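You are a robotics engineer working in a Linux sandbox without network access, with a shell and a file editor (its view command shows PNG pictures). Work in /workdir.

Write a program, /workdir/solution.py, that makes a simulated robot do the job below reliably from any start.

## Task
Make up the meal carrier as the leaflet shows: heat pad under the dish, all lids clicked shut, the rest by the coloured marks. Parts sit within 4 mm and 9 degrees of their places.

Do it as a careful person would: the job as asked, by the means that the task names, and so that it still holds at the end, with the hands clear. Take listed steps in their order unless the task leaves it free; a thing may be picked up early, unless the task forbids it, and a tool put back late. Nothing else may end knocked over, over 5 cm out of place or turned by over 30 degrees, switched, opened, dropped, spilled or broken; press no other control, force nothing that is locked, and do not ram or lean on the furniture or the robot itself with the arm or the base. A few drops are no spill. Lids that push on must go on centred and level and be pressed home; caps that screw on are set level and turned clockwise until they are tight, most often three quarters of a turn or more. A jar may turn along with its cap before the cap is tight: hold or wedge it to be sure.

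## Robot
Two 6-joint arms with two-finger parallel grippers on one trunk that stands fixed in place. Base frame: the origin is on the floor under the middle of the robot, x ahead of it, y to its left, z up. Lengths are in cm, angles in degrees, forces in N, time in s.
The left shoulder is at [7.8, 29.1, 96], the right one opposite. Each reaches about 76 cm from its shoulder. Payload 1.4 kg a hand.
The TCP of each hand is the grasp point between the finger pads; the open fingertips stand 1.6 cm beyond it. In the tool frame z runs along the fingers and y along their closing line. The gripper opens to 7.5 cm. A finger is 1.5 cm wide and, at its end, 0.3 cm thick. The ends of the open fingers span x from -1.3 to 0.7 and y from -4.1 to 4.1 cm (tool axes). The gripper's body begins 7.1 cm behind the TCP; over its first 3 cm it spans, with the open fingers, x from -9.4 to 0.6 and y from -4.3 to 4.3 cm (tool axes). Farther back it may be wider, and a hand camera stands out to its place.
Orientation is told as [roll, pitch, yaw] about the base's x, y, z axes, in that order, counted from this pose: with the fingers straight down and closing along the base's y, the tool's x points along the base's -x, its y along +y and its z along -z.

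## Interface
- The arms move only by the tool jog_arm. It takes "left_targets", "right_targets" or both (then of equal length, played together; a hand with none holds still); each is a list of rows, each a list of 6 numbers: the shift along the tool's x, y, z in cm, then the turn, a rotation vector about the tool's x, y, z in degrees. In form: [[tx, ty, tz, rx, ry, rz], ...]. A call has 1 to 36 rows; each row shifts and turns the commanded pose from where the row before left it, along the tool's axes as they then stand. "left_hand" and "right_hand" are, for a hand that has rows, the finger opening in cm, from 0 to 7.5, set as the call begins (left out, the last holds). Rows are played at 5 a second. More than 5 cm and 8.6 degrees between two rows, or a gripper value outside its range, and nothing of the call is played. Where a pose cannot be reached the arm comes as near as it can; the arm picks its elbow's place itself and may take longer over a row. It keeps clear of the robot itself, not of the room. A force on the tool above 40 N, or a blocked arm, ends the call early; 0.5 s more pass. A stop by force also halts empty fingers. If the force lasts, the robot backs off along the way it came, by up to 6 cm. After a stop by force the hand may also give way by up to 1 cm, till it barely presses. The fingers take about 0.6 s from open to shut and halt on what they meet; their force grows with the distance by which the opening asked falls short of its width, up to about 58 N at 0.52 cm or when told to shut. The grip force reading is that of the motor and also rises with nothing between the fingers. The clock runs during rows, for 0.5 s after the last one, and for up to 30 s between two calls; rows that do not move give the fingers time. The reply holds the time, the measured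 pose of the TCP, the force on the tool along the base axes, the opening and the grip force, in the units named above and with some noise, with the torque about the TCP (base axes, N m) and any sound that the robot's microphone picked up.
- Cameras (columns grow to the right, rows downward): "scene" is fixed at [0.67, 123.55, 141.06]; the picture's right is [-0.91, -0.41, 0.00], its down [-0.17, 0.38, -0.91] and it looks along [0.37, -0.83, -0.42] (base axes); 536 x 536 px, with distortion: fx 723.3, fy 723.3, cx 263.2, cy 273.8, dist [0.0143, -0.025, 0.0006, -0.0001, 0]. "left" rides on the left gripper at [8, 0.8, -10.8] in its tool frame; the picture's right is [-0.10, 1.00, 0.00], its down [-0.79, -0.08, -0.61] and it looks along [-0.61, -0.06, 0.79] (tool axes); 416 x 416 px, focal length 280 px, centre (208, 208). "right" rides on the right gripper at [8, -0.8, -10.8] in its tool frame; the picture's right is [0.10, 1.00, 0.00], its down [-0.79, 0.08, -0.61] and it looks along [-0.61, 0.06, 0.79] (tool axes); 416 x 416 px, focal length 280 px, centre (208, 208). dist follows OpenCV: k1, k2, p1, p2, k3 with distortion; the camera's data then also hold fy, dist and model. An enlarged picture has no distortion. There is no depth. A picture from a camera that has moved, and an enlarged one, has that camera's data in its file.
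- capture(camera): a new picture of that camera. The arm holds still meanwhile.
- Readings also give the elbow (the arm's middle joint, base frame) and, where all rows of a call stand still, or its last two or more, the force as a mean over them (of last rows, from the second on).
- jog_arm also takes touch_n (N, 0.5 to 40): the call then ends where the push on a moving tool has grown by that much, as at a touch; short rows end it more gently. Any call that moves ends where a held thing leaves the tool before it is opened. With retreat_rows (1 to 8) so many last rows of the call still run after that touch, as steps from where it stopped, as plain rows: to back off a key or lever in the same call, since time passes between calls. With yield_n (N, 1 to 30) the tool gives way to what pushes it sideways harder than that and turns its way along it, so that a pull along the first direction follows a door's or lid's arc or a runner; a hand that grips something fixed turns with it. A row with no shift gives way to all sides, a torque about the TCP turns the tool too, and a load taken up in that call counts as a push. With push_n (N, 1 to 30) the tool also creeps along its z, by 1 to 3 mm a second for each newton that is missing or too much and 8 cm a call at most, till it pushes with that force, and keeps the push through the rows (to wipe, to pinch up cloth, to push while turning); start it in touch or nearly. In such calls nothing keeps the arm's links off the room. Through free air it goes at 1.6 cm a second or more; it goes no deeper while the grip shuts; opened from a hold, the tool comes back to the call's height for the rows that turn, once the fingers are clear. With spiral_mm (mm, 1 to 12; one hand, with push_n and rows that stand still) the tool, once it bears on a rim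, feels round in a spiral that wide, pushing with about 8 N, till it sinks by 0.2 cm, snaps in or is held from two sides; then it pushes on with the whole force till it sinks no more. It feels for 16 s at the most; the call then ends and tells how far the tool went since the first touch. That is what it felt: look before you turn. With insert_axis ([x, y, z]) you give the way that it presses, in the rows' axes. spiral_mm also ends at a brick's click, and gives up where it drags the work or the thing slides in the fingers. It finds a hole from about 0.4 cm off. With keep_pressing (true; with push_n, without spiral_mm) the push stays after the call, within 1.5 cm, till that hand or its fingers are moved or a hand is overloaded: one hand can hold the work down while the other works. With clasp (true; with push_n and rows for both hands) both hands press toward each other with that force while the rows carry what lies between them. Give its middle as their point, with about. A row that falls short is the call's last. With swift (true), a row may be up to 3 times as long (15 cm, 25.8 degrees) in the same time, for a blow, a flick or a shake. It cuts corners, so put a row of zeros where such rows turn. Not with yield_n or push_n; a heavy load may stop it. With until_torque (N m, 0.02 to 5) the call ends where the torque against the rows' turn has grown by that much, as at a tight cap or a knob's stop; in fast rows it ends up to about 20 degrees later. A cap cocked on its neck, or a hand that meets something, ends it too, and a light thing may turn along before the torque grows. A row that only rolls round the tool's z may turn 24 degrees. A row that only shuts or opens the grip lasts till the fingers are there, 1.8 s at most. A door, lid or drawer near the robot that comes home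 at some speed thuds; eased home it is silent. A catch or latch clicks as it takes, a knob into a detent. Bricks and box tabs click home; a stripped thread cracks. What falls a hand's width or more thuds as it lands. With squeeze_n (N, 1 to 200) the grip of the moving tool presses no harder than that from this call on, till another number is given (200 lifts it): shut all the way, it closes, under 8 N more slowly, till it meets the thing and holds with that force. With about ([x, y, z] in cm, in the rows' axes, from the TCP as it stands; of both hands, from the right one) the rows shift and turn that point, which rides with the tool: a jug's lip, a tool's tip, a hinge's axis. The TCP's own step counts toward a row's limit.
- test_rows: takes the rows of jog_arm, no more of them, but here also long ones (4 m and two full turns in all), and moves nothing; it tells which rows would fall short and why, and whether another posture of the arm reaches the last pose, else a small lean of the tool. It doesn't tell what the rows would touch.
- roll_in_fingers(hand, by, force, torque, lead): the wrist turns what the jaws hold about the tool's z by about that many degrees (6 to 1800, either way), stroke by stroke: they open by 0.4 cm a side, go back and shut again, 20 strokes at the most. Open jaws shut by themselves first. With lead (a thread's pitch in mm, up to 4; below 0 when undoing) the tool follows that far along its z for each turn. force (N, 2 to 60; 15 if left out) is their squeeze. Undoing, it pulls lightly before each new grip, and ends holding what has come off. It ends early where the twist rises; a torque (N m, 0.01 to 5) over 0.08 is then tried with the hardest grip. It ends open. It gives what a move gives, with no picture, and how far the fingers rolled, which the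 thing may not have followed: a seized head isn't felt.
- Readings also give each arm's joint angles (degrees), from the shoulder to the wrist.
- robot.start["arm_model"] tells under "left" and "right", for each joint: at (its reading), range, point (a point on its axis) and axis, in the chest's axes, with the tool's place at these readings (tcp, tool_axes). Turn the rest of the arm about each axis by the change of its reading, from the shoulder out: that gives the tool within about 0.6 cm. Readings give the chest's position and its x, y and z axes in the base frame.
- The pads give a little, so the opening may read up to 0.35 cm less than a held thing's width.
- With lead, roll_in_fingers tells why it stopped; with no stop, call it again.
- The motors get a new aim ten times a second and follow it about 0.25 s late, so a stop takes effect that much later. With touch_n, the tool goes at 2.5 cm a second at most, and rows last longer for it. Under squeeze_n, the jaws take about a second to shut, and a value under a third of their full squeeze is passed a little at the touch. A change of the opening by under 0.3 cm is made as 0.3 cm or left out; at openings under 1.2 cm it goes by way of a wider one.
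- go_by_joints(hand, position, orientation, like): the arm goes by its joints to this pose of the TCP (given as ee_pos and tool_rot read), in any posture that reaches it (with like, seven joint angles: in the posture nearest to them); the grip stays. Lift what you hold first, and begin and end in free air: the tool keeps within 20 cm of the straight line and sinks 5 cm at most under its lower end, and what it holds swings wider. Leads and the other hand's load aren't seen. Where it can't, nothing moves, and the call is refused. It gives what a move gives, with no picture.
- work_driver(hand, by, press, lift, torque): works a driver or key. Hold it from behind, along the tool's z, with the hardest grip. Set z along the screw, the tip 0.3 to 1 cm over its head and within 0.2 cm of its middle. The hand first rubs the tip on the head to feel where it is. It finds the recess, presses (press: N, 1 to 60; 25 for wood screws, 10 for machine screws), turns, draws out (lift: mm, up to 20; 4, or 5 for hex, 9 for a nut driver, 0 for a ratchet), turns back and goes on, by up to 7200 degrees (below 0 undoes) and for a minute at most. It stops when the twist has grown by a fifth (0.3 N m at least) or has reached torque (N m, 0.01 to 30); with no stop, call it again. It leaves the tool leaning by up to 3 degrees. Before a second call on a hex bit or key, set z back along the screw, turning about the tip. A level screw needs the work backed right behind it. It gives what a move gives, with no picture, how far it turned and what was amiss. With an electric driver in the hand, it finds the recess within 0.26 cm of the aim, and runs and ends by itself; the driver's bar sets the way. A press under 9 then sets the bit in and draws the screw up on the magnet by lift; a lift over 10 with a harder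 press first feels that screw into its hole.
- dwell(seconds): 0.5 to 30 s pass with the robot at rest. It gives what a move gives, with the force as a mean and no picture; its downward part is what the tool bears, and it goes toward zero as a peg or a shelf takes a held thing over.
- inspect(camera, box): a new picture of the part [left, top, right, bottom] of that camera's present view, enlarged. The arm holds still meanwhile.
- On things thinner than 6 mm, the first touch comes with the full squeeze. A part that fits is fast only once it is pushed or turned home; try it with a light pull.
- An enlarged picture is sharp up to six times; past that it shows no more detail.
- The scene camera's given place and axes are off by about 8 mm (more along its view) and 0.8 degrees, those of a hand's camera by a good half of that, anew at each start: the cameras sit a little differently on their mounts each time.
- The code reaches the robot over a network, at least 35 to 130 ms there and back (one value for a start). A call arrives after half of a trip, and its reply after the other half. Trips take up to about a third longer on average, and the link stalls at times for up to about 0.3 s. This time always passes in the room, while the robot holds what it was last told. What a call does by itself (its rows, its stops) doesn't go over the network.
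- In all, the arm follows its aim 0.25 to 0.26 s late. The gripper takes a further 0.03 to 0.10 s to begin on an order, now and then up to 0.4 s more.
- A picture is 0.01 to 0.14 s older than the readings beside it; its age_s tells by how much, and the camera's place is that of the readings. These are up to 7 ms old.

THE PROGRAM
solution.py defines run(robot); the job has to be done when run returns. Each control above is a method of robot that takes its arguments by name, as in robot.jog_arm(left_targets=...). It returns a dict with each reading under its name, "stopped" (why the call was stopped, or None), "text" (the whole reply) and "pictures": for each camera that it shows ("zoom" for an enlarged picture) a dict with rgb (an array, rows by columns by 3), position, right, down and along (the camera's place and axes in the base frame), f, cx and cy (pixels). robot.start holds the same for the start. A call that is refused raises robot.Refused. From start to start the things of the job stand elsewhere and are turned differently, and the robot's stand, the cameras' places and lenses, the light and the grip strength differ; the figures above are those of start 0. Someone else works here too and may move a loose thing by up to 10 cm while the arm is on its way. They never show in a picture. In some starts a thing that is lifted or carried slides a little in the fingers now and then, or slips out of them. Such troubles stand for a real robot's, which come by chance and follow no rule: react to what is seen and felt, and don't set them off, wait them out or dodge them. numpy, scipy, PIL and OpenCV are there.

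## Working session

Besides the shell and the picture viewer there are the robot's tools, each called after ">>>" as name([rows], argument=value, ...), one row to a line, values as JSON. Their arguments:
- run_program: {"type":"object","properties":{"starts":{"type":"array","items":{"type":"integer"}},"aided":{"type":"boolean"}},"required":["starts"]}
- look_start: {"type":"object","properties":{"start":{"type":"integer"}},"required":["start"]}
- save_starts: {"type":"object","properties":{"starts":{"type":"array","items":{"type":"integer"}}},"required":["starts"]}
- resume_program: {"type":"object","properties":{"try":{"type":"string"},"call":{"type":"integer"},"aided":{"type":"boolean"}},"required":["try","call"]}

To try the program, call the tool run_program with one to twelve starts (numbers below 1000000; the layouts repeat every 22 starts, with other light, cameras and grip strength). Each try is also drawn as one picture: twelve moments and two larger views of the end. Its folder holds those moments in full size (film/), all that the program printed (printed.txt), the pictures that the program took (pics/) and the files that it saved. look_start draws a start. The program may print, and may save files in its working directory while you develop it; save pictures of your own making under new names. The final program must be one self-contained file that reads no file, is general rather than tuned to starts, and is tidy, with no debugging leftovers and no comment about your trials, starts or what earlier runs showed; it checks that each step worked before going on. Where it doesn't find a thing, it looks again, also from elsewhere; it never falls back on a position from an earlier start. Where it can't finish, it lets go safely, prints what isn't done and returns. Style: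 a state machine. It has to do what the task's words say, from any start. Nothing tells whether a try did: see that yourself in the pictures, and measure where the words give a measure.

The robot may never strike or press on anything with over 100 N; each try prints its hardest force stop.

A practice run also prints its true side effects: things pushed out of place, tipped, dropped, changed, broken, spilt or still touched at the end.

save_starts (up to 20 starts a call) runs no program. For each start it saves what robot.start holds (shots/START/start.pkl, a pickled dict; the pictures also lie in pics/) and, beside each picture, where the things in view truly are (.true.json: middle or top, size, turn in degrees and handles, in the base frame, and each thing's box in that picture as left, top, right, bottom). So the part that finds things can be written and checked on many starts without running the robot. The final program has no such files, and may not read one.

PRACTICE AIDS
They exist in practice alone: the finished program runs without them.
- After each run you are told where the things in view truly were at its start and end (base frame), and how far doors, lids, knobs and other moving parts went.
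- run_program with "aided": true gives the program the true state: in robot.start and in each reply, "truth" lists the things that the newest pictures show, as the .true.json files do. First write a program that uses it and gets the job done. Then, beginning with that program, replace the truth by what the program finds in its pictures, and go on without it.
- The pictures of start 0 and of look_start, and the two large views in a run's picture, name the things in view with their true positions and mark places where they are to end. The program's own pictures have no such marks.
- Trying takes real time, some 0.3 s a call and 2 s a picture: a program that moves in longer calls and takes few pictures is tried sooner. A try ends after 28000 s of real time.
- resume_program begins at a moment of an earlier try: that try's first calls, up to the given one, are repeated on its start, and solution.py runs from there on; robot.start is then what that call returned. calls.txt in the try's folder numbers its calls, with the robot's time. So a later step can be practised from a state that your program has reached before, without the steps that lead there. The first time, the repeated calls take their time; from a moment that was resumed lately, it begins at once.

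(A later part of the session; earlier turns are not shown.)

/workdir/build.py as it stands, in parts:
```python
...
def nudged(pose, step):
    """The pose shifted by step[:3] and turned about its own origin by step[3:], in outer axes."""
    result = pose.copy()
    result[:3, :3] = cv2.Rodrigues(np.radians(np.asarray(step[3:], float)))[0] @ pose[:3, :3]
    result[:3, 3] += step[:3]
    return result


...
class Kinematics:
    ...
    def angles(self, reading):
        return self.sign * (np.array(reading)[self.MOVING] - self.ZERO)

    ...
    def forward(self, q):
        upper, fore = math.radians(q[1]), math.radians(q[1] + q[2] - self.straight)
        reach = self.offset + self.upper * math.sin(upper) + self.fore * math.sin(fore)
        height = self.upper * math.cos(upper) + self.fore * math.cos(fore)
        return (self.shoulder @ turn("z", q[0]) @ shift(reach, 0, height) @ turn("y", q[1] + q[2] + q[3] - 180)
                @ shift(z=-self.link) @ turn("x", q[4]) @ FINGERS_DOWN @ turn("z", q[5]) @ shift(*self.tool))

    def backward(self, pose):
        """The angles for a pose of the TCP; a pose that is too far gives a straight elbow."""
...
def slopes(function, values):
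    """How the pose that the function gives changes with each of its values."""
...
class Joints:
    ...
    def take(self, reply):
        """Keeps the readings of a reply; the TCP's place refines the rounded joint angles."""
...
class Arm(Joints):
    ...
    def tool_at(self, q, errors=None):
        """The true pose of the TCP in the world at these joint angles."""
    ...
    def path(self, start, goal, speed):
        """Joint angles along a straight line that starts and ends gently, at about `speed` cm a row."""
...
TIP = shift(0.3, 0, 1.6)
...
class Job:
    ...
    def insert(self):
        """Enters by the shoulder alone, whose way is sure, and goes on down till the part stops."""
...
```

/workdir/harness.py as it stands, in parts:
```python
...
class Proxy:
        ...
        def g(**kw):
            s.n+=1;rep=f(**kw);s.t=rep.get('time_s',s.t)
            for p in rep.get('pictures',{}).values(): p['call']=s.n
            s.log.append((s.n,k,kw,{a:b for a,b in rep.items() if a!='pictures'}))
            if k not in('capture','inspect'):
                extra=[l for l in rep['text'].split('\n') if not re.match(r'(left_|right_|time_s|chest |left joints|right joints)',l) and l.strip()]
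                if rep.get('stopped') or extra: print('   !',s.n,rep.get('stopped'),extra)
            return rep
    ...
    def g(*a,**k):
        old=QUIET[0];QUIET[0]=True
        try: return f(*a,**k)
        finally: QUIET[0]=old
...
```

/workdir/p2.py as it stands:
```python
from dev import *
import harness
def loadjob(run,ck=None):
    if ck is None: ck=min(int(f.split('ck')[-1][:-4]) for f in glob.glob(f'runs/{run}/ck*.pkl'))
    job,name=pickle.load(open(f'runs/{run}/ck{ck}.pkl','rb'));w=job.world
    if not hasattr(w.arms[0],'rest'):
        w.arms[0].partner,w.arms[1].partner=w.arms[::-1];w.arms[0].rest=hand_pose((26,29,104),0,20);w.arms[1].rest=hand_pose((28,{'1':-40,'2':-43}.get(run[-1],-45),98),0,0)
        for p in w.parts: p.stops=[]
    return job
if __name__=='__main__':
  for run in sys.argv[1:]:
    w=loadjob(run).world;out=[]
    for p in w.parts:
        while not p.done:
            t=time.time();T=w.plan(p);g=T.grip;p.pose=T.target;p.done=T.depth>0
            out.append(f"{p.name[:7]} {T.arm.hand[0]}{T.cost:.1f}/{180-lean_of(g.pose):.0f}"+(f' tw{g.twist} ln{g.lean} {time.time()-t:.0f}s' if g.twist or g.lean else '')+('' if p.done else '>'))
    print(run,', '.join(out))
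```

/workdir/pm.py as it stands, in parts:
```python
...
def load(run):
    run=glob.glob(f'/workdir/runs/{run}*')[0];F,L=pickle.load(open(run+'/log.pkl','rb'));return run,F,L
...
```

View /workdir/pics/m.png

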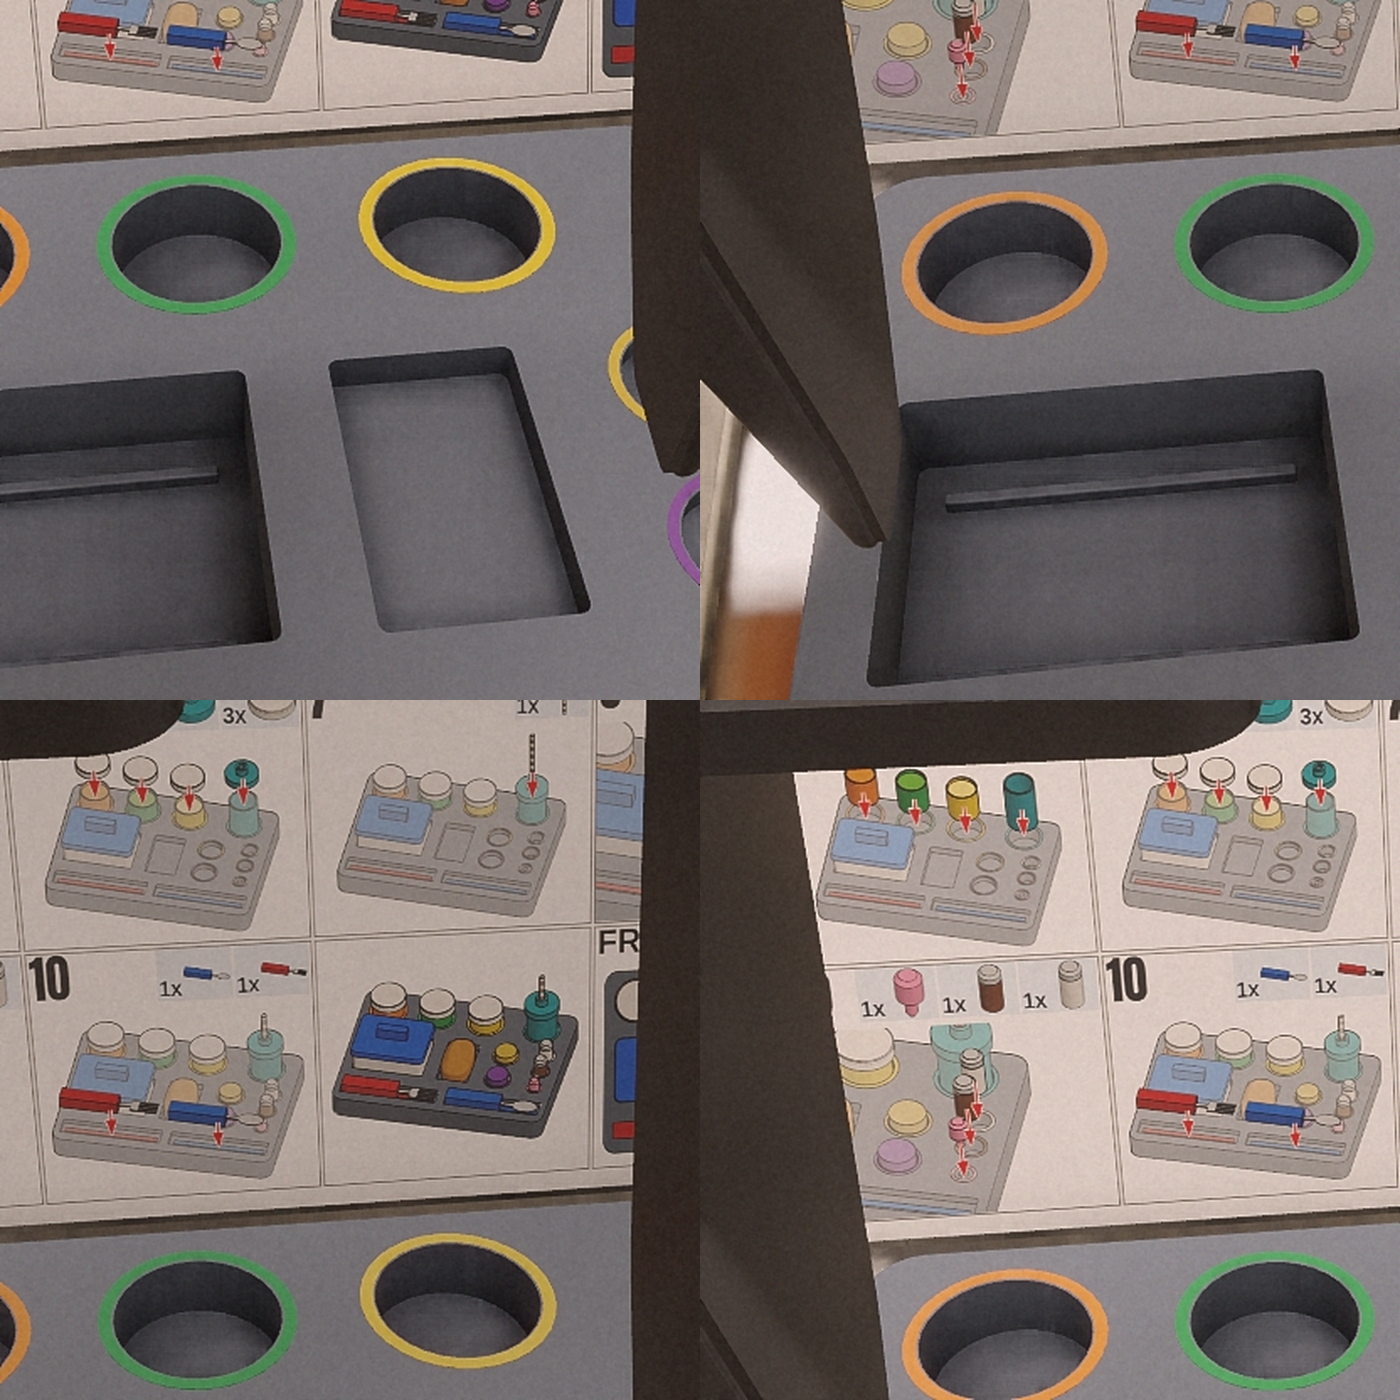

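```bash
cd /workdir && cat q4.py | head -30; cat > q5.py <<'E'
import sys,pickle,glob,numpy as np
sys.path.insert(0,'/workdir')
import harness
from build import *
np.set_printoptions(precision=2,suppress=True,linewidth=220)
run=glob.glob(f'runs/{sys.argv[1]}*')[0];a,b=int(sys.argv[2]),int(sys.argv[3])
F,L=pickle.load(open(run+'/log.pkl','rb'))
cks=sorted(int(f.split('ck')[-1][:-4]) for f in glob.glob(run+'/ck*.pkl'))
c=max(k for k in cks if k<=a);job,name=pickle.load(open(f'{run}/ck{c}.pkl','rb'));arm=job.arm;h=arm.hand
cmd=arm.kin.forward(arm.command);print('straight',arm.kin.straight,'sag',arm.sag,'fr',arm.friction)
for n,k,kw,rep in L:
    if n<=c or n>b: continue
    if n-1 in cks:
        job,name=pickle.load(open(f'{run}/ck{n-1}.pkl','rb'));arm=job.arm
        if n>a: print('--',name,'sag',arm.sag,'fr',arm.friction)
    if k!='jog_arm' or h+'_targets' not in kw: continue
    qs=[]
    for r in kw[h+'_targets']: cmd=cmd@nudged(np.eye(4),r);qs.append(arm.kin.backward(cmd))
    q=arm.kin.angles(rep[h+'_joint angles'])
    T=arm.tool_at(q)@(job.held if job.held is not None else TIP)
    if n>=a: print(n,len(qs),'q',q,'lag',(qs[-4 if len(qs)>4 else 0]-q)[:5],'P',T[:3,3],'F',np.array(rep[h+'_ft_force']).round(0))
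E
python3 q5.py 025_start22 451 476
```

```text
import pickle,numpy as np
np.set_printoptions(precision=2,suppress=True,linewidth=200)
D=pickle.load(open('q3.pkl','rb'))
for j in (1,2,3):
  for run in sorted({d[0] for d in D})[:4]:
    for hand in('left','right'):
        S=[d for d in D if d[0]==run and d[1]==hand and d[6][j]!=0]
        q=np.array([d[4] for d in S]);y=np.array([d[5][j] for d in S]);w=np.array([d[6][j] for d in S])
        up,fo,ha=np.sin(np.radians(np.cumsum(q[:,1:4],1)-[0,S[0][7],0])).T
        g={1:up-.7,2:fo-.9,3:ha-.4}[j];o=np.ones(len(y))
        out=[]
        for A in (np.c_[o,w],np.c_[o,w,g,g*w],np.c_[o,w,up-.7,(up-.7)*w]):
            c=np.linalg.lstsq(A,y,rcond=None)[0];out.append(f'{c} {np.std(y-A@c):.2f}')
        print(j,run[4:],hand[0],len(y),*out,sep=' | ')
straight 13.76803591877649 sag [-0.06  0.38 -0.22  0.42  0.19 -0.01] fr [0.36 2.04 0.91 1.26 0.96 0.77]
-- carry sag [-0.06  0.38 -0.22  0.42  0.19 -0.01] fr [0.36 2.04 0.91 1.26 0.96 0.77]
452 36 q [ 33.1  66.   40.5  36.6 -10.1  10.8] lag [ 0.41 -2.17  1.25 -0.94  0.47] P [ 8.44 -2.86  2.48] F [-1. -2.  1.]
453 1 q [ 33.2  66.   40.3  36.7 -10.3  10.8] lag [ 0.31 -2.13  1.28 -0.56 -0.29] P [ 8.45 -2.79  2.6 ] F [-1. -2. -3.]
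-- aim sag [-0.02  0.38  1.   -0.35 -0.21  0.26] fr [0.36 2.04 1.   1.31 0.94 0.75]
456 6 q [ 32.7  65.9  40.4  37.2 -10.2  11.7] lag [-0.35 -2.01 -1.09  1.36  1.14] P [ 8.52 -3.29  2.54] F [9. 7. 1.]
457 7 q [32.7 66.2 37.1 38.8 -9.9 11.7] lag [-0.3  -2.12  1.46  0.03  1.12] P [ 9.01 -2.84  3.99] F [-3. -1.  2.]
458 4 q [32.7 68.6 34.4 40.  -9.7 11.7] lag [-0.3  -0.1   3.57 -0.18  1.57] P [ 9.03 -2.75  2.9 ] F [-2. -1.  0.]
459 4 q [32.7 68.6 33.2 41.6 -9.7 12.3] lag [-0.3  -2.14  2.08  0.03  0.03] P [ 8.87 -2.8   3.35] F [4. 4. 2.]
460 4 q [32.6 68.9 32.5 42.  -9.4 12.3] lag [-0.2   0.13  1.58  0.15  1.27] P [ 8.92 -2.79  3.4 ] F [-11.  -6.  -0.]
461 4 q [32.7 69.  31.5 42.7 -9.7 12.2] lag [-0.3   0.26  1.88  0.07 -1.1 ] P [ 8.99 -2.74  3.8 ] F [-3. -1.  1.]
462 4 q [32.7 69.9 31.1 43.  -9.4 12.3] lag [-0.3   0.82  1.25  0.53  1.2 ] P [ 8.79 -2.74  3.02] F [-6. -4. -1.]
463 4 q [32.7 70.1 29.2 44.3 -9.6 12.3] lag [-0.3  -2.35  2.77 -0.24 -1.11] P [ 8.96 -2.71  3.78] F [-11.  -7.  -0.]
464 4 q [32.7 70.4 28.4 44.9 -9.6 12.3] lag [-0.3   1.03  1.69  0.12  0.05] P [ 8.95 -2.72  3.86] F [-12.  -9.  -1.]
465 4 q [32.6 71.3 27.1 45.9 -9.6 12.5] lag [-0.2   0.5   2.2  -0.33  0.06] P [ 8.91 -2.87  3.53] F [-7. -5. -1.]
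466 4 q [32.6 71.6 25.7 46.8 -9.6 12.5] lag [-0.2   0.09  2.27 -0.66  0.04] P [ 8.98 -2.83  3.93] F [-12.  -8.  -1.]
467 4 q [32.6 72.  25.  46.9 -9.6 12.7] lag [-0.2   0.79  1.57 -0.12  0.04] P [ 9.08 -2.74  3.93] F [-13.  -8.   0.]
-- insert sag [-0.02  0.38  0.87 -0.59  0.06  0.28] fr [0.36 2.04 0.99 1.19 1.02 0.76]
468 6 q [32.6 76.2 19.1 48.4 -9.9 12.7] lag [-0.2  -0.49  7.47 -1.69  0.34] P [ 9.88 -2.48  2.78] F [-4. -2.  1.]
469 8 q [ 32.6  77.5  16.9  48.3 -10.4  12.6] lag [-0.2   1.44  8.96 -2.    0.87] P [10.37 -2.37  2.83] F [-6. -2.  2.]
470 6 q [ 32.6  76.9  18.9  46.7 -10.7  12.6] lag [-0.2   3.4   1.09  1.16  0.85] P [10.5  -2.4   2.53] F [4. 2. 2.]
471 7 q [ 32.6  75.2  21.5  47.9 -10.2  13.1] lag [-0.2  -1.36  1.8   2.16  1.63] P [ 9.57 -2.76  2.42] F [4. 4. 3.]
-- press sag [-0.02  0.38  0.87 -0.59  0.06  0.28] fr [0.36 2.04 0.99 1.19 1.02 0.76]
472 18 q [ 32.6  77.6  15.6  50.5 -10.5  13.1] lag [-0.19  1.23  8.7   1.72  1.08] P [ 9.97 -2.62  3.11] F [-3. -1.  2.]
473 20 q [ 32.6  77.9  16.4  50.5 -10.6  13. ] lag [-0.18  4.93  2.93  7.02  1.3 ] P [ 9.7  -2.85  2.26] F [-0.  1.  1.]
474 22 q [ 32.5  81.3   9.7  53.8 -10.7  13. ] lag [-0.09 -0.    9.34  0.72  0.88] P [ 9.81 -2.96  2.21] F [-5. -3.  0.]
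-- release sag [-0.02  0.38  0.87 -0.59  0.06  0.28] fr [0.36 2.04 0.99 1.19 1.02 0.76]
475 3 q [ 32.5  81.7  12.5  54.  -10.7  13. ] lag [-0.1  -0.5   3.77  0.22  0.19] P [ 8.86 -3.58 -0.03] F [-3. -0.  2.]
476 8 q [ 32.5  73.6  27.   49.4 -10.7  13. ] lag [-0.08  0.13 -1.93  2.32  0.18] P [ 7.74 -4.29  0.4 ] F [10.  7. -2.]
```

```bash
cd /workdir && cat > q6.py <<'E'
import sys,pickle,glob,numpy as np
sys.path.insert(0,'/workdir')
import harness
from build import *
np.set_printoptions(precision=2,suppress=True,linewidth=220)
def data(r,h):
    run=glob.glob(f'runs/{r}*')[0]
    F,L=pickle.load(open(run+'/log.pkl','rb'))
    cks=sorted(int(f.split('ck')[-1][:-4]) for f in glob.glob(run+'/ck*.pkl'))
    c=cks[0];job,name=pickle.load(open(f'{run}/ck{c}.pkl','rb'));arm=job.world.arms[h=='right']
    cmd=arm.kin.forward(arm.command);out=[]
    for n,k,kw,rep in L:
        if n<=c or k!='jog_arm' or h+'_targets' not in kw: continue
        mn=999
        for r in kw[h+'_targets']: cmd=cmd@nudged(np.eye(4),r);mn=min(mn,arm.kin.backward(cmd)[2]-arm.kin.straight)
        arm.take(rep);q=arm.motors;J=slopes(arm.kin.forward,q)
        f=np.array(rep[h+'_ft_force']);t=np.array(rep[h+'_torque'])
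        tau=-(np.degrees(J[:3].T@f)/100+J[3:].T@t)
        out.append((n,q,arm.kin.backward(cmd)-q,tau,mn,np.abs(kw[h+'_targets'][-1]).max(),rep['text']))
    return out,arm
if __name__=='__main__':
    out,arm=data(sys.argv[1],sys.argv[2]);a,b=int(sys.argv[3]),int(sys.argv[4])
    for n,q,lag,tau,mn,last,tx in out:
        if a<=n<=b: print(n,q.round(0),'lag',lag,'res',lag-tau/arm.STIFFNESS,'minbend %.0f'%mn)
E
python3 q6.py 025_start22 right 405 470
```

```text
414 [ 3. 38. 94. 13.  1. -3.] lag [ 0.23 -0.08 -0.37 -0.43  0.01 -0.1 ] res [ 0.08  0.06 -0.24  0.14 -0.37 -0.18] minbend 78
416 [ 3. 43. 97.  6.  1. -3.] lag [ 0.38  0.18 -0.62 -0.2   0.14  0.07] res [ 0.1   0.85  0.07  2.52 -0.53  0.14] minbend 80
417 [ 3. 43. 97.  5.  1. -3.] lag [ 0.36 -0.07 -0.41 -0.49  0.13  0.27] res [ 0.39  0.14 -0.32 -0.23  0.28 -0.04] minbend 82
418 [ 3. 43. 97.  5.  1. -3.] lag [ 0.33 -0.06 -0.4  -0.49  0.15  0.27] res [ 0.14 -0.16 -0.74 -2.18 -0.58 -0.16] minbend 82
419 [ 3. 43. 97.  5.  1. -3.] lag [ 0.33 -0.06 -0.4  -0.49  0.15  0.27] res [ 0.11 -0.26 -0.85 -2.57 -0.62 -0.28] minbend 82
420 [ 3. 40. 95.  9.  1. -3.] lag [ 0.27 -0.04 -0.18  0.01  0.09 -0.01] res [-0.07  0.67  0.8   4.12 -0.92 -0.27] minbend 80
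422 [23. 53. 55. 38. -3.  3.] lag [ 0.46 -0.97  0.86 -0.91 -0.    0.13] res [ 0.36 -0.29  1.74  4.23 -0.27  0.13] minbend 38
425 [24. 52. 58. 34. -4.  4.] lag [ 0.43 -0.81  0.1  -0.14  0.15  0.08] res [ 0.2  -0.75 -0.69 -7.03 -0.23 -0.03] minbend 43
426 [24. 51. 58. 34. -4.  4.] lag [ 0.26  0.91  0.04 -0.32  0.09  0.12] res [-0.38  1.37  1.11  7.16 -1.45 -0.39] minbend 45
427 [24. 52. 58. 35. -4.  4.] lag [-0.38 -0.45 -0.06 -0.24  0.2  -0.07] res [-0.09 -0.65 -0.73 -5.22  0.72  0.17] minbend 43
428 [24. 52. 58. 34. -4.  5.] lag [-0.34 -0.52  0.14 -0.23  0.01  0.04] res [ 0.05 -0.52 -0.02 -1.81  0.92  0.37] minbend 44
429 [24. 52. 58. 34. -4.  5.] lag [-0.34 -0.11  0.23 -0.34  0.16  0.01] res [-0.2   1.41  2.63 14.35  0.52 -0.05] minbend 44
430 [24. 53. 58. 34. -4.  5.] lag [-0.33 -0.16  0.06 -0.3   0.09  0.05] res [-0.29  0.28  0.34  0.35  0.23 -0.31] minbend 44
431 [24. 53. 58. 34. -4.  5.] lag [-0.32 -0.21  0.14 -0.32  0.08  0.09] res [-0.24 -0.93 -1.07 -7.81  0.54  0.27] minbend 44
432 [23. 53. 59. 33. -4.  4.] lag [-0.31 -0.32  0.22 -0.31  0.2   0.22] res [-0.26 -0.66 -0.24 -2.84  0.23  0.29] minbend 45
433 [23. 53. 59. 32. -4.  4.] lag [-0.29 -0.24  0.36  0.22  0.31  0.22] res [-0.03 -0.72  0.14  0.08  0.93  0.5 ] minbend 46
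434 [23. 53. 59. 32. -4.  4.] lag [-0.21 -0.47  0.15 -0.33  0.03  0.11] res [ 0.45 -0.84 -0.62 -5.14  1.47  0.38] minbend 46
435 [23. 53. 59. 32. -4.  4.] lag [-0.15 -0.08 -0.41 -0.26  0.04 -0.03] res [-0.01 -0.18 -0.86 -3.46  0.21  0.34] minbend 45
436 [23. 53. 51. 40. -4.  4.] lag [-0.13 -1.09  1.21 -0.61  0.08  0.05] res [-0.05 -1.57  0.32 -6.74  0.12  0.24] minbend 37
439 [ -3.  11. 143. -12. -18.  22.] lag [-0.36  0.56 -0.37  0.35  0.03  0.05] res [ 0.07  0.76  0.75  5.23  1.35 -0.17] minbend 38
441 [ -2.  19. 144. -19. -20.  23.] lag [ 0.27 -0.47 -0.09  0.68  0.32 -0.05] res [-0.1  -0.27  0.35  1.97 -0.31 -0.14] minbend 129
442 [ -2.  17. 144. -18. -20.  23.] lag [ 0.24  0.99 -0.11  0.31  0.19 -0.21] res [-0.34  0.74  0.57  3.07 -2.83 -1.04] minbend 130
443 [ -2.  18. 144. -18. -20.  23.] lag [ 0.27 -0.5  -0.16  0.52  0.22  0.01] res [ 0.39 -0.7  -0.67 -1.93  1.21  0.74] minbend 130
444 [ -2.  17. 144. -18. -20.  23.] lag [ 0.2   0.89 -0.18  0.32  0.18 -0.03] res [ 0.12  0.22 -0.28  0.25 -1.12 -0.45] minbend 130
445 [ -2.  18. 144. -18. -20.  23.] lag [ 0.18 -0.49 -0.15  0.52  0.23  0.03] res [ 0.2  -0.07  0.08  1.2   0.71  0.21] minbend 130
446 [ -2.  17. 144. -18. -20.  23.] lag [ 0.17  0.63 -0.17  0.3   0.16 -0.13] res [ 0.1   0.23 -0.34 -0.29 -0.66 -0.18] minbend 130
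447 [ -2.  18. 144. -18. -20.  23.] lag [ 0.15 -0.36 -0.16  0.32  0.41 -0.01] res [-0.14 -0.19 -0.23 -0.27 -0.8  -0.18] minbend 130
448 [ -2.  18. 144. -18. -20.  23.] lag [ 0.14 -0.35 -0.15  0.32  0.41 -0.02] res [ 0.01 -0.47 -0.47 -1.15 -0.01  0.16] minbend 130
449 [ -2.  18. 144. -18. -20.  23.] lag [ 0.14 -0.35 -0.15  0.32  0.41 -0.02] res [ 0.03 -0.54 -0.62 -1.74 -0.2   0.18] minbend 130
450 [ -2.  12. 143. -11. -20.  23.] lag [ 0.21  0.47 -0.23  0.42  0.18 -0.03] res [ 0.    0.6   0.4   2.91 -0.83 -0.09] minbend 128
452 [ 33.  66.  40.  37. -10.  11.] lag [ 0.44 -0.12  2.   -1.68  0.49 -0.43] res [ 0.07 -0.21  2.17  0.61 -0.73 -0.36] minbend 10
453 [ 33.  66.  40.  37. -10.  11.] lag [ 0.35 -2.16  1.28 -0.53 -0.29  0.32] res [-0.04 -0.73  2.34  3.45 -0.51 -0.11] minbend 28
456 [ 33.  66.  40.  37. -10.  12.] lag [-0.33  0.18 -0.12  0.03  0.21  0.3 ] res [  0.36  -1.4   -2.37 -15.81   2.73   1.56] minbend 26
457 [ 33.  66.  37.  39. -10.  12.] lag [-0.26 -0.08  2.62 -1.35  0.12  0.32] res [-0.09 -0.45  2.75  1.95  0.03 -0.05] minbend 25
458 [ 33.  69.  34.  40. -10.  12.] lag [-0.27 -1.55  3.55 -1.26  0.18  0.28] res [-0.43 -1.44  3.82  1.17 -0.31 -0.07] minbend 24
459 [ 33.  69.  33.  42. -10.  12.] lag [-0.24 -0.33  2.08 -0.86  0.05 -0.07] res [ 0.36 -1.4   0.93 -8.15  1.56  0.91] minbend 22
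460 [33. 69. 33. 42. -9. 12.] lag [-0.22  0.15  1.56 -0.44 -0.15  0.16] res [-0.17  1.26  3.45 15.27 -0.57 -0.6 ] minbend 20
461 [ 33.  69.  31.  43. -10.  12.] lag [-0.26  0.27  1.9  -0.59  0.24  0.12] res [0.08 0.09 2.12 3.   0.94 0.25] minbend 20
462 [33. 70. 31. 43. -9. 12.] lag [-0.24 -0.21  1.25 -0.16 -0.11  0.21] res [-0.27  0.83  2.57  9.65 -0.28 -0.29] minbend 19
463 [ 33.  70.  29.  44. -10.  12.] lag [-0.3  -0.27  2.75 -1.21  0.09  0.18] res [-0.65  0.84  4.62 15.03 -1.02 -1.04] minbend 18
464 [ 33.  70.  28.  45. -10.  12.] lag [-0.28  0.34  1.66 -0.53  0.05  0.28] res [-0.89  1.96  3.96 18.35 -1.73 -0.91] minbend 16
465 [ 33.  71.  27.  46. -10.  12.] lag [-0.22 -0.16  2.19 -0.97  0.08  0.17] res [-0.52  0.79  3.53 10.14 -0.75 -0.66] minbend 16
466 [ 33.  72.  26.  47. -10.  13.] lag [-0.22  0.08  2.27 -1.01  0.06  0.26] res [-0.48  1.49  4.41 17.95 -0.93 -0.7 ] minbend 14
467 [ 33.  72.  25.  47. -10.  13.] lag [-0.21  0.46  1.58 -0.17  0.03  0.17] res [-0.47  1.41  3.48 18.6  -0.79 -1.12] minbend 13
468 [ 33.  76.  19.  48. -10.  13.] lag [-0.19 -2.51  6.74 -2.15  0.37  0.3 ] res [ 0.18 -2.68  6.94  1.86  0.7  -0.07] minbend 12
469 [ 33.  78.  17.  48. -10.  13.] lag [-0.18 -0.63  3.07 -0.43  0.55  0.38] res [ 0.35 -1.13  3.2   5.11  1.12  0.65] minbend 6
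470 [ 33.  77.  19.  47. -11.  13.] lag [-0.22  1.33 -1.15  0.99  0.34  0.28] res [-0.18 -0.04 -2.27 -5.66 -0.17  0.29] minbend 4
```

```bash
cd /workdir && cat q3.py; cat > q7.py <<'E'
import pickle,numpy as np
np.set_printoptions(precision=2,suppress=True,linewidth=200)
D=pickle.load(open('q3.pkl','rb'))
for run in sorted({d[0] for d in D}):
    for hand in('left','right'):
        S=[d for d in D if d[0]==run and d[1]==hand and d[6][2]!=0]
        b=np.array([d[4][2]-d[7] for d in S]);y=np.array([d[5][2] for d in S]);w=np.array([d[6][2] for d in S])
        s=f'{run[4:]} {hand[0]} '
        for lo,hi in((0,25),(25,35),(35,50),(50,70),(70,100),(100,150)):
            m=(b>=lo)&(b<hi);f=lambda v:f'{np.median(v):5.2f}({len(v)})' if len(v) else '  -   '
            s+=f'| {f(y[m&(w>0)])} {f(y[m&(w<0)])}'
        print(s)
E
python3 q7.py
```

```text
from p2 import *
D=[]
for run in sorted(glob.glob('runs/025*')):
    last=None
    for c in sorted(int(f.split('ck')[-1][:-4]) for f in glob.glob(f'{run}/ck*.pkl')):
        job,name=pickle.load(open(f'{run}/ck{c}.pkl','rb'));a=job.arm
        if a is None or name not in('grasp','carry','aim','check'): continue
        D.append((run[5:],a.hand,name,job.part.name,a.q,a.sliding[0],a.sliding[1],a.kin.straight))
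pickle.dump(D,open('q3.pkl','wb'))
start22 l |   -    -1.64(2)|  0.05(1) -2.05(1)|  0.86(11) -1.16(15)|  0.69(3) -1.52(5)|  0.91(1) -1.62(1)|   -      -   
start22 r |   -    -1.95(1)|  1.50(2) -1.43(1)|  1.63(2) -1.56(3)|  1.34(3) -0.45(2)|  0.77(1) -1.41(7)|  0.73(2) -1.38(2)
start4 l |   -    -0.67(2)|  1.08(1) -0.77(4)|  0.46(4) -1.18(9)|  0.74(10) -1.27(11)|  1.13(4) -1.17(8)|  1.21(1) -1.47(2)
start4 r |   -    -1.10(1)| -0.01(3) -1.77(3)| -0.11(3) -2.11(7)|  0.23(5) -1.93(6)|  0.59(1) -1.02(7)|  0.29(1) -1.41(1)
start5 l | -0.24(1) -0.50(3)|   -     0.47(2)|  0.64(4) -1.73(6)|  0.71(9) -1.47(11)|  0.97(7) -1.05(11)|  1.23(1) -1.54(1)
start5 r |   -      -   |  1.20(5) -1.19(5)|  0.42(1) -0.30(5)|  1.47(5) -0.71(9)|  0.93(2) -1.16(8)|  0.80(1) -1.27(1)
start6 l |   -    -0.28(1)| -0.49(3) -2.95(7)|  0.23(4) -2.02(6)| -0.13(5) -1.85(9)|  0.18(3) -2.10(6)|   -      -   
start6 r |   -     0.42(1)|  0.88(3) -1.46(7)|  0.79(4) -1.18(6)|  1.15(5) -1.08(6)|  1.09(4) -1.21(10)|  0.91(3) -1.19(3)
start7 l |   -    -0.04(2)|   -    -2.54(4)|  0.21(2) -1.45(4)|  0.21(6) -1.88(9)|  0.48(6) -1.80(9)|  0.65(1) -1.76(1)
start7 r |   -      -   |  1.31(1) -1.25(5)|  1.17(4) -1.11(4)|  1.60(5) -1.09(10)|  1.11(4) -1.19(9)|  1.01(1) -0.87(1)
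start8 l |   -    -0.49(1)| -0.42(1) -0.88(4)|  1.04(4) -1.39(9)|  0.98(4) -1.47(7)|  0.73(3) -1.48(7)|   -      -   
start8 r |   -      -   | -0.44(5) -2.52(6)| -0.25(4) -1.59(8)|  0.50(5) -1.20(8)|  0.78(5) -1.16(11)|  0.45(1) -1.35(1)
```

```bash
cd /workdir && cat > q8.py <<'E'
import sys,pickle,glob,numpy as np
sys.path.insert(0,'/workdir')
import harness
from build import *
np.set_printoptions(precision=2,suppress=True,linewidth=220)
def data(run,h):
    F,L=pickle.load(open(run+'/log.pkl','rb'))
    cks=sorted(int(f.split('ck')[-1][:-4]) for f in glob.glob(run+'/ck*.pkl'))
    c=cks[0];job,name=pickle.load(open(f'{run}/ck{c}.pkl','rb'));arm=job.world.arms[h=='right']
    cmd=arm.kin.forward(arm.command);out=[];qs=[]
    for n,k,kw,rep in L:
        if n<=c or k!='jog_arm' or h+'_targets' not in kw: continue
        R=np.array(kw[h+'_targets']);q0=arm.motors
        for r in R: cmd=cmd@nudged(np.eye(4),r);qs.append(arm.kin.backward(cmd))
        arm.take(rep);q=arm.motors
        if len(R)>=7 and np.abs(R[-3:-1]).max()<1e-4 and np.abs(R[-4]).max()>1e-3:
            Q=np.array(qs[-len(R):]);d1=Q[-4]-Q[-5];d2=Q[-4]-Q[-6];back=Q[-2]-Q[-1]
            way=np.sign(back)*((np.sign(back)==np.sign(d1))&(np.abs(d1)>.06)&(np.abs(q-q0)>.5)&(np.sign(d2)==np.sign(d1)))
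            out.append((n,Q[-2],Q[-2]-q,way,np.abs(d1),rep[h+'_grip_width']))
    return out,arm
if __name__=='__main__':
    D={}
    for run in sorted(glob.glob('runs/025*')):
        for h in('left','right'): o,arm=data(run,h);D[run[5:],h]=(o,arm.kin)
    pickle.dump(D,open('q8.pkl','wb'))
E
python3 q8.py; cat > q9.py <<'E'
from q8 import *
from scipy.optimize import least_squares
D=pickle.load(open('q8.pkl','rb'))
for key,(o,kin) in D.items():
    rows=[];y=[];J=[]
    for n,c,lag,way,sp,w in o:
        T=kin.forward(c);A=np.linalg.inv(slopes(kin.forward,c));p=T[:3,3]-(28,0,100)
        L=np.eye(6);L[:3,3:]=np.radians(np.cross(np.eye(3),p)).T;B=A@L
        up,fo,ha=np.sin(np.radians(np.cumsum(c[1:4])-[0,kin.straight,0]))
        for j in range(6):
            if way[j]:
                e=np.eye(6)[j];g=np.zeros(3)
                if 1<=j<=3:g[j-1]={1:up+fo-1.7,2:fo-.9,3:ha-.4}[j]
                rows.append(np.r_[e,e*way[j],e*way[j]*min(sp[j],2),g,g*way[j],B[j]]);y.append(lag[j]);J.append(j)
    A=np.array(rows);y=np.array(y);J=np.array(J);s=f'{key[0][4:]} {key[1][0]} {len(o)}'
    for cols in (list(range(12)),list(range(24)),list(range(30))):
        a=A[:,cols];r=least_squares(lambda c:np.r_[a@c-y,.02*c],np.zeros(len(cols)),loss='soft_l1',f_scale=.3);e=a@r.x-y
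        s+=' | '+str(np.array([e[J==j].std() for j in range(5)]))
    print(s,r.x[24:])
E
python3 q9.py
```

```text
start22 l 100 | [0.16 0.68 0.45 0.42 0.17] | [0.16 0.66 0.43 0.4  0.17] | [0.14 0.5  0.43 0.35 0.15] [ 0.09 -0.13 -0.03  0.26 -0.06  0.1 ]
start22 r 66 | [0.1  0.41 0.83 0.45 0.12] | [0.1  0.4  0.82 0.44 0.11] | [0.1  0.37 0.57 0.48 0.11] [-0.   -0.02 -0.2   0.1   0.1   0.01]
start4 l 117 | [0.15 0.41 0.46 0.42 0.12] | [0.15 0.3  0.46 0.41 0.11] | [0.15 0.29 0.45 0.4  0.11] [-0.05  0.02 -0.2   0.09 -0.04  0.03]
start4 r 86 | [0.08 0.4  0.57 0.45 0.14] | [0.08 0.3  0.53 0.44 0.14] | [0.08 0.28 0.53 0.44 0.16] [ 0.05  0.08  0.02 -0.1   0.1  -0.01]
start5 l 112 | [0.12 0.4  0.53 0.44 0.21] | [0.11 0.34 0.54 0.42 0.21] | [0.11 0.26 0.37 0.35 0.2 ] [-0.11 -0.11  0.17 -0.11 -0.23  0.08]
start5 r 93 | [0.12 0.33 0.51 0.34 0.1 ] | [0.1  0.29 0.5  0.34 0.08] | [0.1  0.3  0.5  0.34 0.09] [-0.01 -0.01  0.01  0.04  0.06 -0.01]
start6 l 94 | [0.21 0.57 0.61 0.58 0.22] | [0.21 0.46 0.6  0.58 0.22] | [0.16 0.42 0.52 0.54 0.22] [ 0.1   0.1   0.26  0.03 -0.1  -0.05]
start6 r 116 | [0.1  0.33 0.47 0.32 0.11] | [0.08 0.28 0.48 0.32 0.11] | [0.07 0.25 0.41 0.32 0.12] [ 0.08 -0.06 -0.16  0.06  0.15  0.01]
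start7 l 99 | [0.18 0.55 0.7  0.44 0.16] | [0.17 0.44 0.69 0.44 0.14] | [0.17 0.33 0.52 0.42 0.14] [ 0.02  0.03  0.34  0.02 -0.06  0.04]
start7 r 97 | [0.11 0.3  0.45 0.32 0.16] | [0.11 0.22 0.44 0.3  0.15] | [0.11 0.23 0.42 0.29 0.13] [ 0.03 -0.11  0.12 -0.08 -0.13 -0.08]
start8 l 80 | [0.11 0.49 0.55 0.49 0.11] | [0.11 0.34 0.54 0.49 0.11] | [0.12 0.33 0.49 0.44 0.12] [-0.06 -0.03  0.06 -0.1   0.25  0.12]
start8 r 124 | [0.21 0.44 0.67 0.44 0.17] | [0.21 0.36 0.64 0.42 0.17] | [0.2  0.42 0.59 0.37 0.17] [ 0.    0.22  0.07 -0.02  0.07 -0.06]
```

```bash
cd /workdir && cat > q10.py <<'E'
from q8 import *
D=pickle.load(open('q8.pkl','rb'))
o,kin=D[sys.argv[1],sys.argv[2]];lim=float(sys.argv[3])
for n,c,lag,way,sp,w in o:
    if c[2]-kin.straight<lim and way[2]: print(n,'bend %.0f'%(c[2]-kin.straight),'sh %.0f'%c[1],'way',way[1:4].astype(int),'lag',lag[1:4],'sp',sp[1:4],w)
E
python3 q10.py 025_start22 right 60; echo; python3 q10.py 025_start8 right 40;  echo; python3 q10.py 025_start6 left 40
```

```text
267 bend 41 sh 54 way [ 1  1 -1] lag [ 1.01  1.45 -2.31] sp [0.14 1.4  1.55] 4.93
282 bend 44 sh 59 way [ 1  1 -1] lag [ 2.07  0.18 -0.88] sp [0.27 0.21 0.41] 4.93
284 bend 35 sh 53 way [ 0 -1  1] lag [-2.04 -1.73  1.79] sp [0.04 0.99 1.03] 5.92
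294 bend 30 sh 64 way [ 1  1 -1] lag [ 1.34  0.8  -1.97] sp [3.51 1.55 1.66] 4.84
297 bend 32 sh 65 way [ 1  1 -1] lag [ 1.18  0.43 -2.2 ] sp [0.36 0.18 0.58] 4.84
307 bend 33 sh 66 way [ 0  1 -1] lag [ 1.44  0.68 -2.32] sp [0.16 0.28 0.39] 4.84
309 bend 34 sh 66 way [ 0  1 -1] lag [-0.01  1.02 -1.88] sp [0.   0.31 0.16] 4.84
311 bend 26 sh 62 way [ 0 -1  1] lag [-3.1  -1.43  1.01] sp [0.05 0.81 0.86] 5.92
322 bend 56 sh 47 way [ 1  1 -1] lag [ 1.14  1.2  -2.06] sp [0.28 0.89 1.17] 4.81
325 bend 57 sh 48 way [ 1  1 -1] lag [ 1.22  0.99 -1.88] sp [0.31 0.16 0.62] 4.81
330 bend 48 sh 43 way [-1 -1  1] lag [-2.17 -1.56  1.38] sp [0.11 0.71 0.82] 5.92
365 bend 56 sh 47 way [ 1  1 -1] lag [ 1.04  1.34 -2.15] sp [0.22 0.7  0.93] 4.84
368 bend 57 sh 48 way [ 1  1 -1] lag [ 1.45  0.7  -1.79] sp [0.32 0.17 0.59] 4.84
373 bend 56 sh 47 way [1 1 0] lag [ 1.08  1.47 -2.19] sp [0.24 0.78 1.03] 4.84
376 bend 57 sh 48 way [ 1  1 -1] lag [ 0.62  1.7  -2.24] sp [0.33 0.26 0.55] 4.84
378 bend 57 sh 48 way [ 1  1 -1] lag [ 1.7   0.43 -1.66] sp [0.4  0.06 0.08] 4.84
386 bend 49 sh 43 way [-1 -1  1] lag [-2.58 -0.83  1.1 ] sp [0.12 0.71 0.83] 5.92
422 bend 43 sh 54 way [ 1  1 -1] lag [ 1.2   1.8  -2.29] sp [0.14 1.36 1.49] 5.68
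425 bend 45 sh 50 way [ 0  1 -1] lag [-2.87  1.16 -1.62] sp [0.03 0.63 0.66] 5.68
432 bend 46 sh 55 way [ 0  1 -1] lag [ 1.77  1.29 -1.74] sp [0.17 0.26 0.36] 5.68
436 bend 37 sh 50 way [ 0 -1  1] lag [-3.22  0.12  0.82] sp [0.04 1.03 1.07] 6.67
457 bend 25 sh 64 way [ 0 -1  1] lag [-2.11  1.47  0.01] sp [0.04 0.31 0.11] 5.63
471 bend 10 sh 74 way [-1  1  1] lag [-1.4   1.78  2.17] sp [0.48 0.84 0.92] 5.63
493 bend 9 sh 58 way [ 1 -1  0] lag [-0.02  3.77 -0.67] sp [0.87 1.28 0.  ] 7.51
495 bend 47 sh 34 way [-1  1 -1] lag [-2.33  1.49 -1.61] sp [0.94 1.81 0.08] 7.51
527 bend 36 sh 44 way [ 1 -1  1] lag [ 1.37 -0.92  1.29] sp [2.58 3.89 1.09] 7.51
531 bend 34 sh 45 way [ 1 -1  1] lag [ 1.6  -0.72  1.26] sp [1.61 2.81 1.2 ] 7.51

151 bend 37 sh 51 way [-1 -1  1] lag [-2.08 -1.9   1.17] sp [0.07 0.93 1.  ] 5.92
171 bend 35 sh 62 way [ 1  1 -1] lag [ 1.39  0.52 -2.09] sp [0.21 1.32 1.53] 4.79
174 bend 32 sh 64 way [ 1 -1 -1] lag [ 1.31 -1.47 -2.16] sp [0.6  0.36 0.45] 4.79
177 bend 35 sh 65 way [ 0  1 -1] lag [ 1.5  -0.02 -1.45] sp [0.2  0.23 0.45] 4.79
178 bend 36 sh 66 way [ 1  1 -1] lag [ 1.92 -0.28 -1.32] sp [0.28 0.2  0.42] 4.79
180 bend 30 sh 60 way [-1 -1  1] lag [-1.87 -2.68  2.08] sp [0.1  0.71 0.81] 5.89
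293 bend 36 sh 50 way [ 0 -1  1] lag [-1.74 -2.22  1.78] sp [0.01 1.09 1.1 ] 6.73
306 bend 28 sh 62 way [ 0  1 -1] lag [-1.39 -0.88 -0.43] sp [0.03 1.47 1.5 ] 5.66
310 bend 30 sh 65 way [ 0  1 -1] lag [ 2.19 -1.17 -0.17] sp [0.07 0.23 0.16] 5.66
315 bend 26 sh 62 way [ 0 -1  1] lag [-1.67 -2.78  2.02] sp [0.06 0.51 0.58] 5.66
316 bend 28 sh 61 way [ 0  1 -1] lag [-1.96 -0.44 -0.67] sp [0.03 0.58 0.61] 5.66
320 bend 28 sh 66 way [ 0  1 -1] lag [ 2.31 -0.62 -0.36] sp [0.17 0.2  0.14] 5.66
344 bend 24 sh 63 way [ 0 -1  1] lag [-1.71 -2.58  2.15] sp [0.05 0.95 1.  ] 6.75
408 bend 37 sh 40 way [ 0  1 -1] lag [-1.47 -0.64 -0.58] sp [0.63 2.93 2.31] 0.7
418 bend 37 sh 44 way [ 0 -1  1] lag [ 2.54 -2.95  2.22] sp [0.19 1.19 1.  ] 0.7
419 bend 38 sh 40 way [ 0  1 -1] lag [-1.65 -0.4  -0.4 ] sp [0.24 1.22 0.98] 0.7
439 bend 33 sh 66 way [ 1  1 -1] lag [ 2.04  0.28 -0.95] sp [0.3  1.06 1.36] 5.31
441 bend 36 sh 67 way [ 1  1 -1] lag [ 1.98  0.42 -0.78] sp [0.3  0.38 0.69] 5.31
445 bend 30 sh 62 way [-1 -1  1] lag [-2.5  -1.49  1.37] sp [0.19 0.61 0.8 ] 3.4
505 bend 35 sh 61 way [ 1 -1 -1] lag [ 1.36 -0.64 -1.22] sp [2.41 3.14 0.15] 3.6
512 bend 39 sh 57 way [-1 -1  1] lag [-2.79 -0.57  1.23] sp [0.27 0.13 0.29] 1.67
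513 bend 35 sh 56 way [-1 -1  1] lag [-2.64 -0.58  0.97] sp [0.11 0.88 0.97] 1.67
527 bend 33 sh 62 way [ 1 -1  1] lag [1.03 0.14 0.74] sp [2.89 5.41 2.52] 3.86
532 bend 35 sh 59 way [ 0 -1  1] lag [-3.38 -0.    0.67] sp [0.18 0.61 0.8 ] 2.11
621 bend 9 sh 58 way [ 1 -1  0] lag [ 0.77 -0.89  0.8 ] sp [ 5.77 10.57  3.41] 7.5

64 bend 24 sh 71 way [ 1 -1  1] lag [ 1.28 -0.28  0.9 ] sp [4.97 8.68 4.46] 7.5
66 bend 30 sh 71 way [ 0  1 -1] lag [ 1.6   0.22 -0.5 ] sp [0.23 0.27 0.49] 7.5
75 bend 27 sh 66 way [-1 -1  1] lag [-2.7  -1.25  0.74] sp [0.22 0.55 0.81] 5.02
78 bend 38 sh 60 way [ 1  1 -1] lag [ 1.5  0.1 -0.4] sp [0.16 0.6  0.76] 5.02
88 bend 38 sh 59 way [-1 -1  1] lag [-1.85 -1.22  1.31] sp [0.3  0.56 0.87] 5.92
130 bend 38 sh 60 way [ 1 -1  1] lag [ 2.25 -1.97  1.43] sp [0.68 1.06 0.92] 2.88
138 bend 38 sh 50 way [ 0  1 -1] lag [-1.3   0.36 -1.1 ] sp [0.05 1.86 1.82] 1.33
148 bend 30 sh 56 way [ 0 -1  1] lag [ 2.39 -2.12  1.57] sp [4.18 1.06 0.98] 2.13
225 bend 29 sh 59 way [ 0  1 -1] lag [-2.13 -0.08 -1.49] sp [0.05 1.63 1.69] 4.85
228 bend 30 sh 63 way [ 1  1 -1] lag [ 2.23 -0.39 -1.31] sp [0.31 0.23 0.75] 4.85
235 bend 32 sh 66 way [ 0  1 -1] lag [ 2.29 -0.23 -1.44] sp [0.17 0.27 0.4 ] 4.85
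236 bend 33 sh 66 way [ 0  1 -1] lag [ 2.3   0.08 -1.68] sp [0.2  0.3  0.45] 4.85
238 bend 25 sh 61 way [ 0 -1  1] lag [-1.51 -2.96  2.01] sp [0.05 0.86 0.9 ] 5.95
282 bend 39 sh 53 way [-1 -1  1] lag [-1.76 -2.49  1.78] sp [0.13 0.67 0.8 ] 5.91
377 bend 30 sh 58 way [ 0  1 -1] lag [-0.18 -0.99 -0.1 ] sp [0.04 1.27 1.32] 5.67
389 bend 26 sh 60 way [ 0 -1  1] lag [-1.64 -2.75  1.88] sp [0.06 0.62 0.68] 5.67
390 bend 28 sh 59 way [ 0  1 -1] lag [-2.11 -0.49 -0.55] sp [0.04 1.13 1.17] 5.67
393 bend 24 sh 66 way [ 1 -1  0] lag [ 1.94 -1.81 -0.22] sp [0.5  0.51 0.09] 5.67
405 bend 27 sh 66 way [ 0  1 -1] lag [ 2.68 -0.7  -0.29] sp [0.24 0.1  0.4 ] 5.67
409 bend 23 sh 61 way [ 0 -1  1] lag [-1.45 -2.95  1.99] sp [0.01 1.11 1.11] 6.77
412 bend 38 sh 65 way [ 1  1 -1] lag [ 1.63  1.08 -1.06] sp [0.49 0.75 1.25] 7.37
417 bend 36 sh 61 way [-1 -1  1] lag [-1.97 -2.08  1.56] sp [0.28 0.43 0.72] 5.65
499 bend 26 sh 67 way [ 1 -1  1] lag [ 3.07 -3.73  2.18] sp [3.77 6.17 2.21] 6.85
501 bend 34 sh 69 way [ 1  1 -1] lag [ 2.83 -1.1  -0.01] sp [0.27 0.41 0.68] 6.85
507 bend 29 sh 63 way [-1 -1  1] lag [-1.47 -3.83  2.53] sp [0.21 0.56 0.78] 4.32
631 bend 32 sh 46 way [ 1 -1  1] lag [ 2.55 -2.8   1.8 ] sp [0.9  2.17 1.6 ] 7.5
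635 bend 31 sh 47 way [ 1 -1  1] lag [ 2.88 -3.4   2.23] sp [1.4  2.46 1.09] 7.5
```

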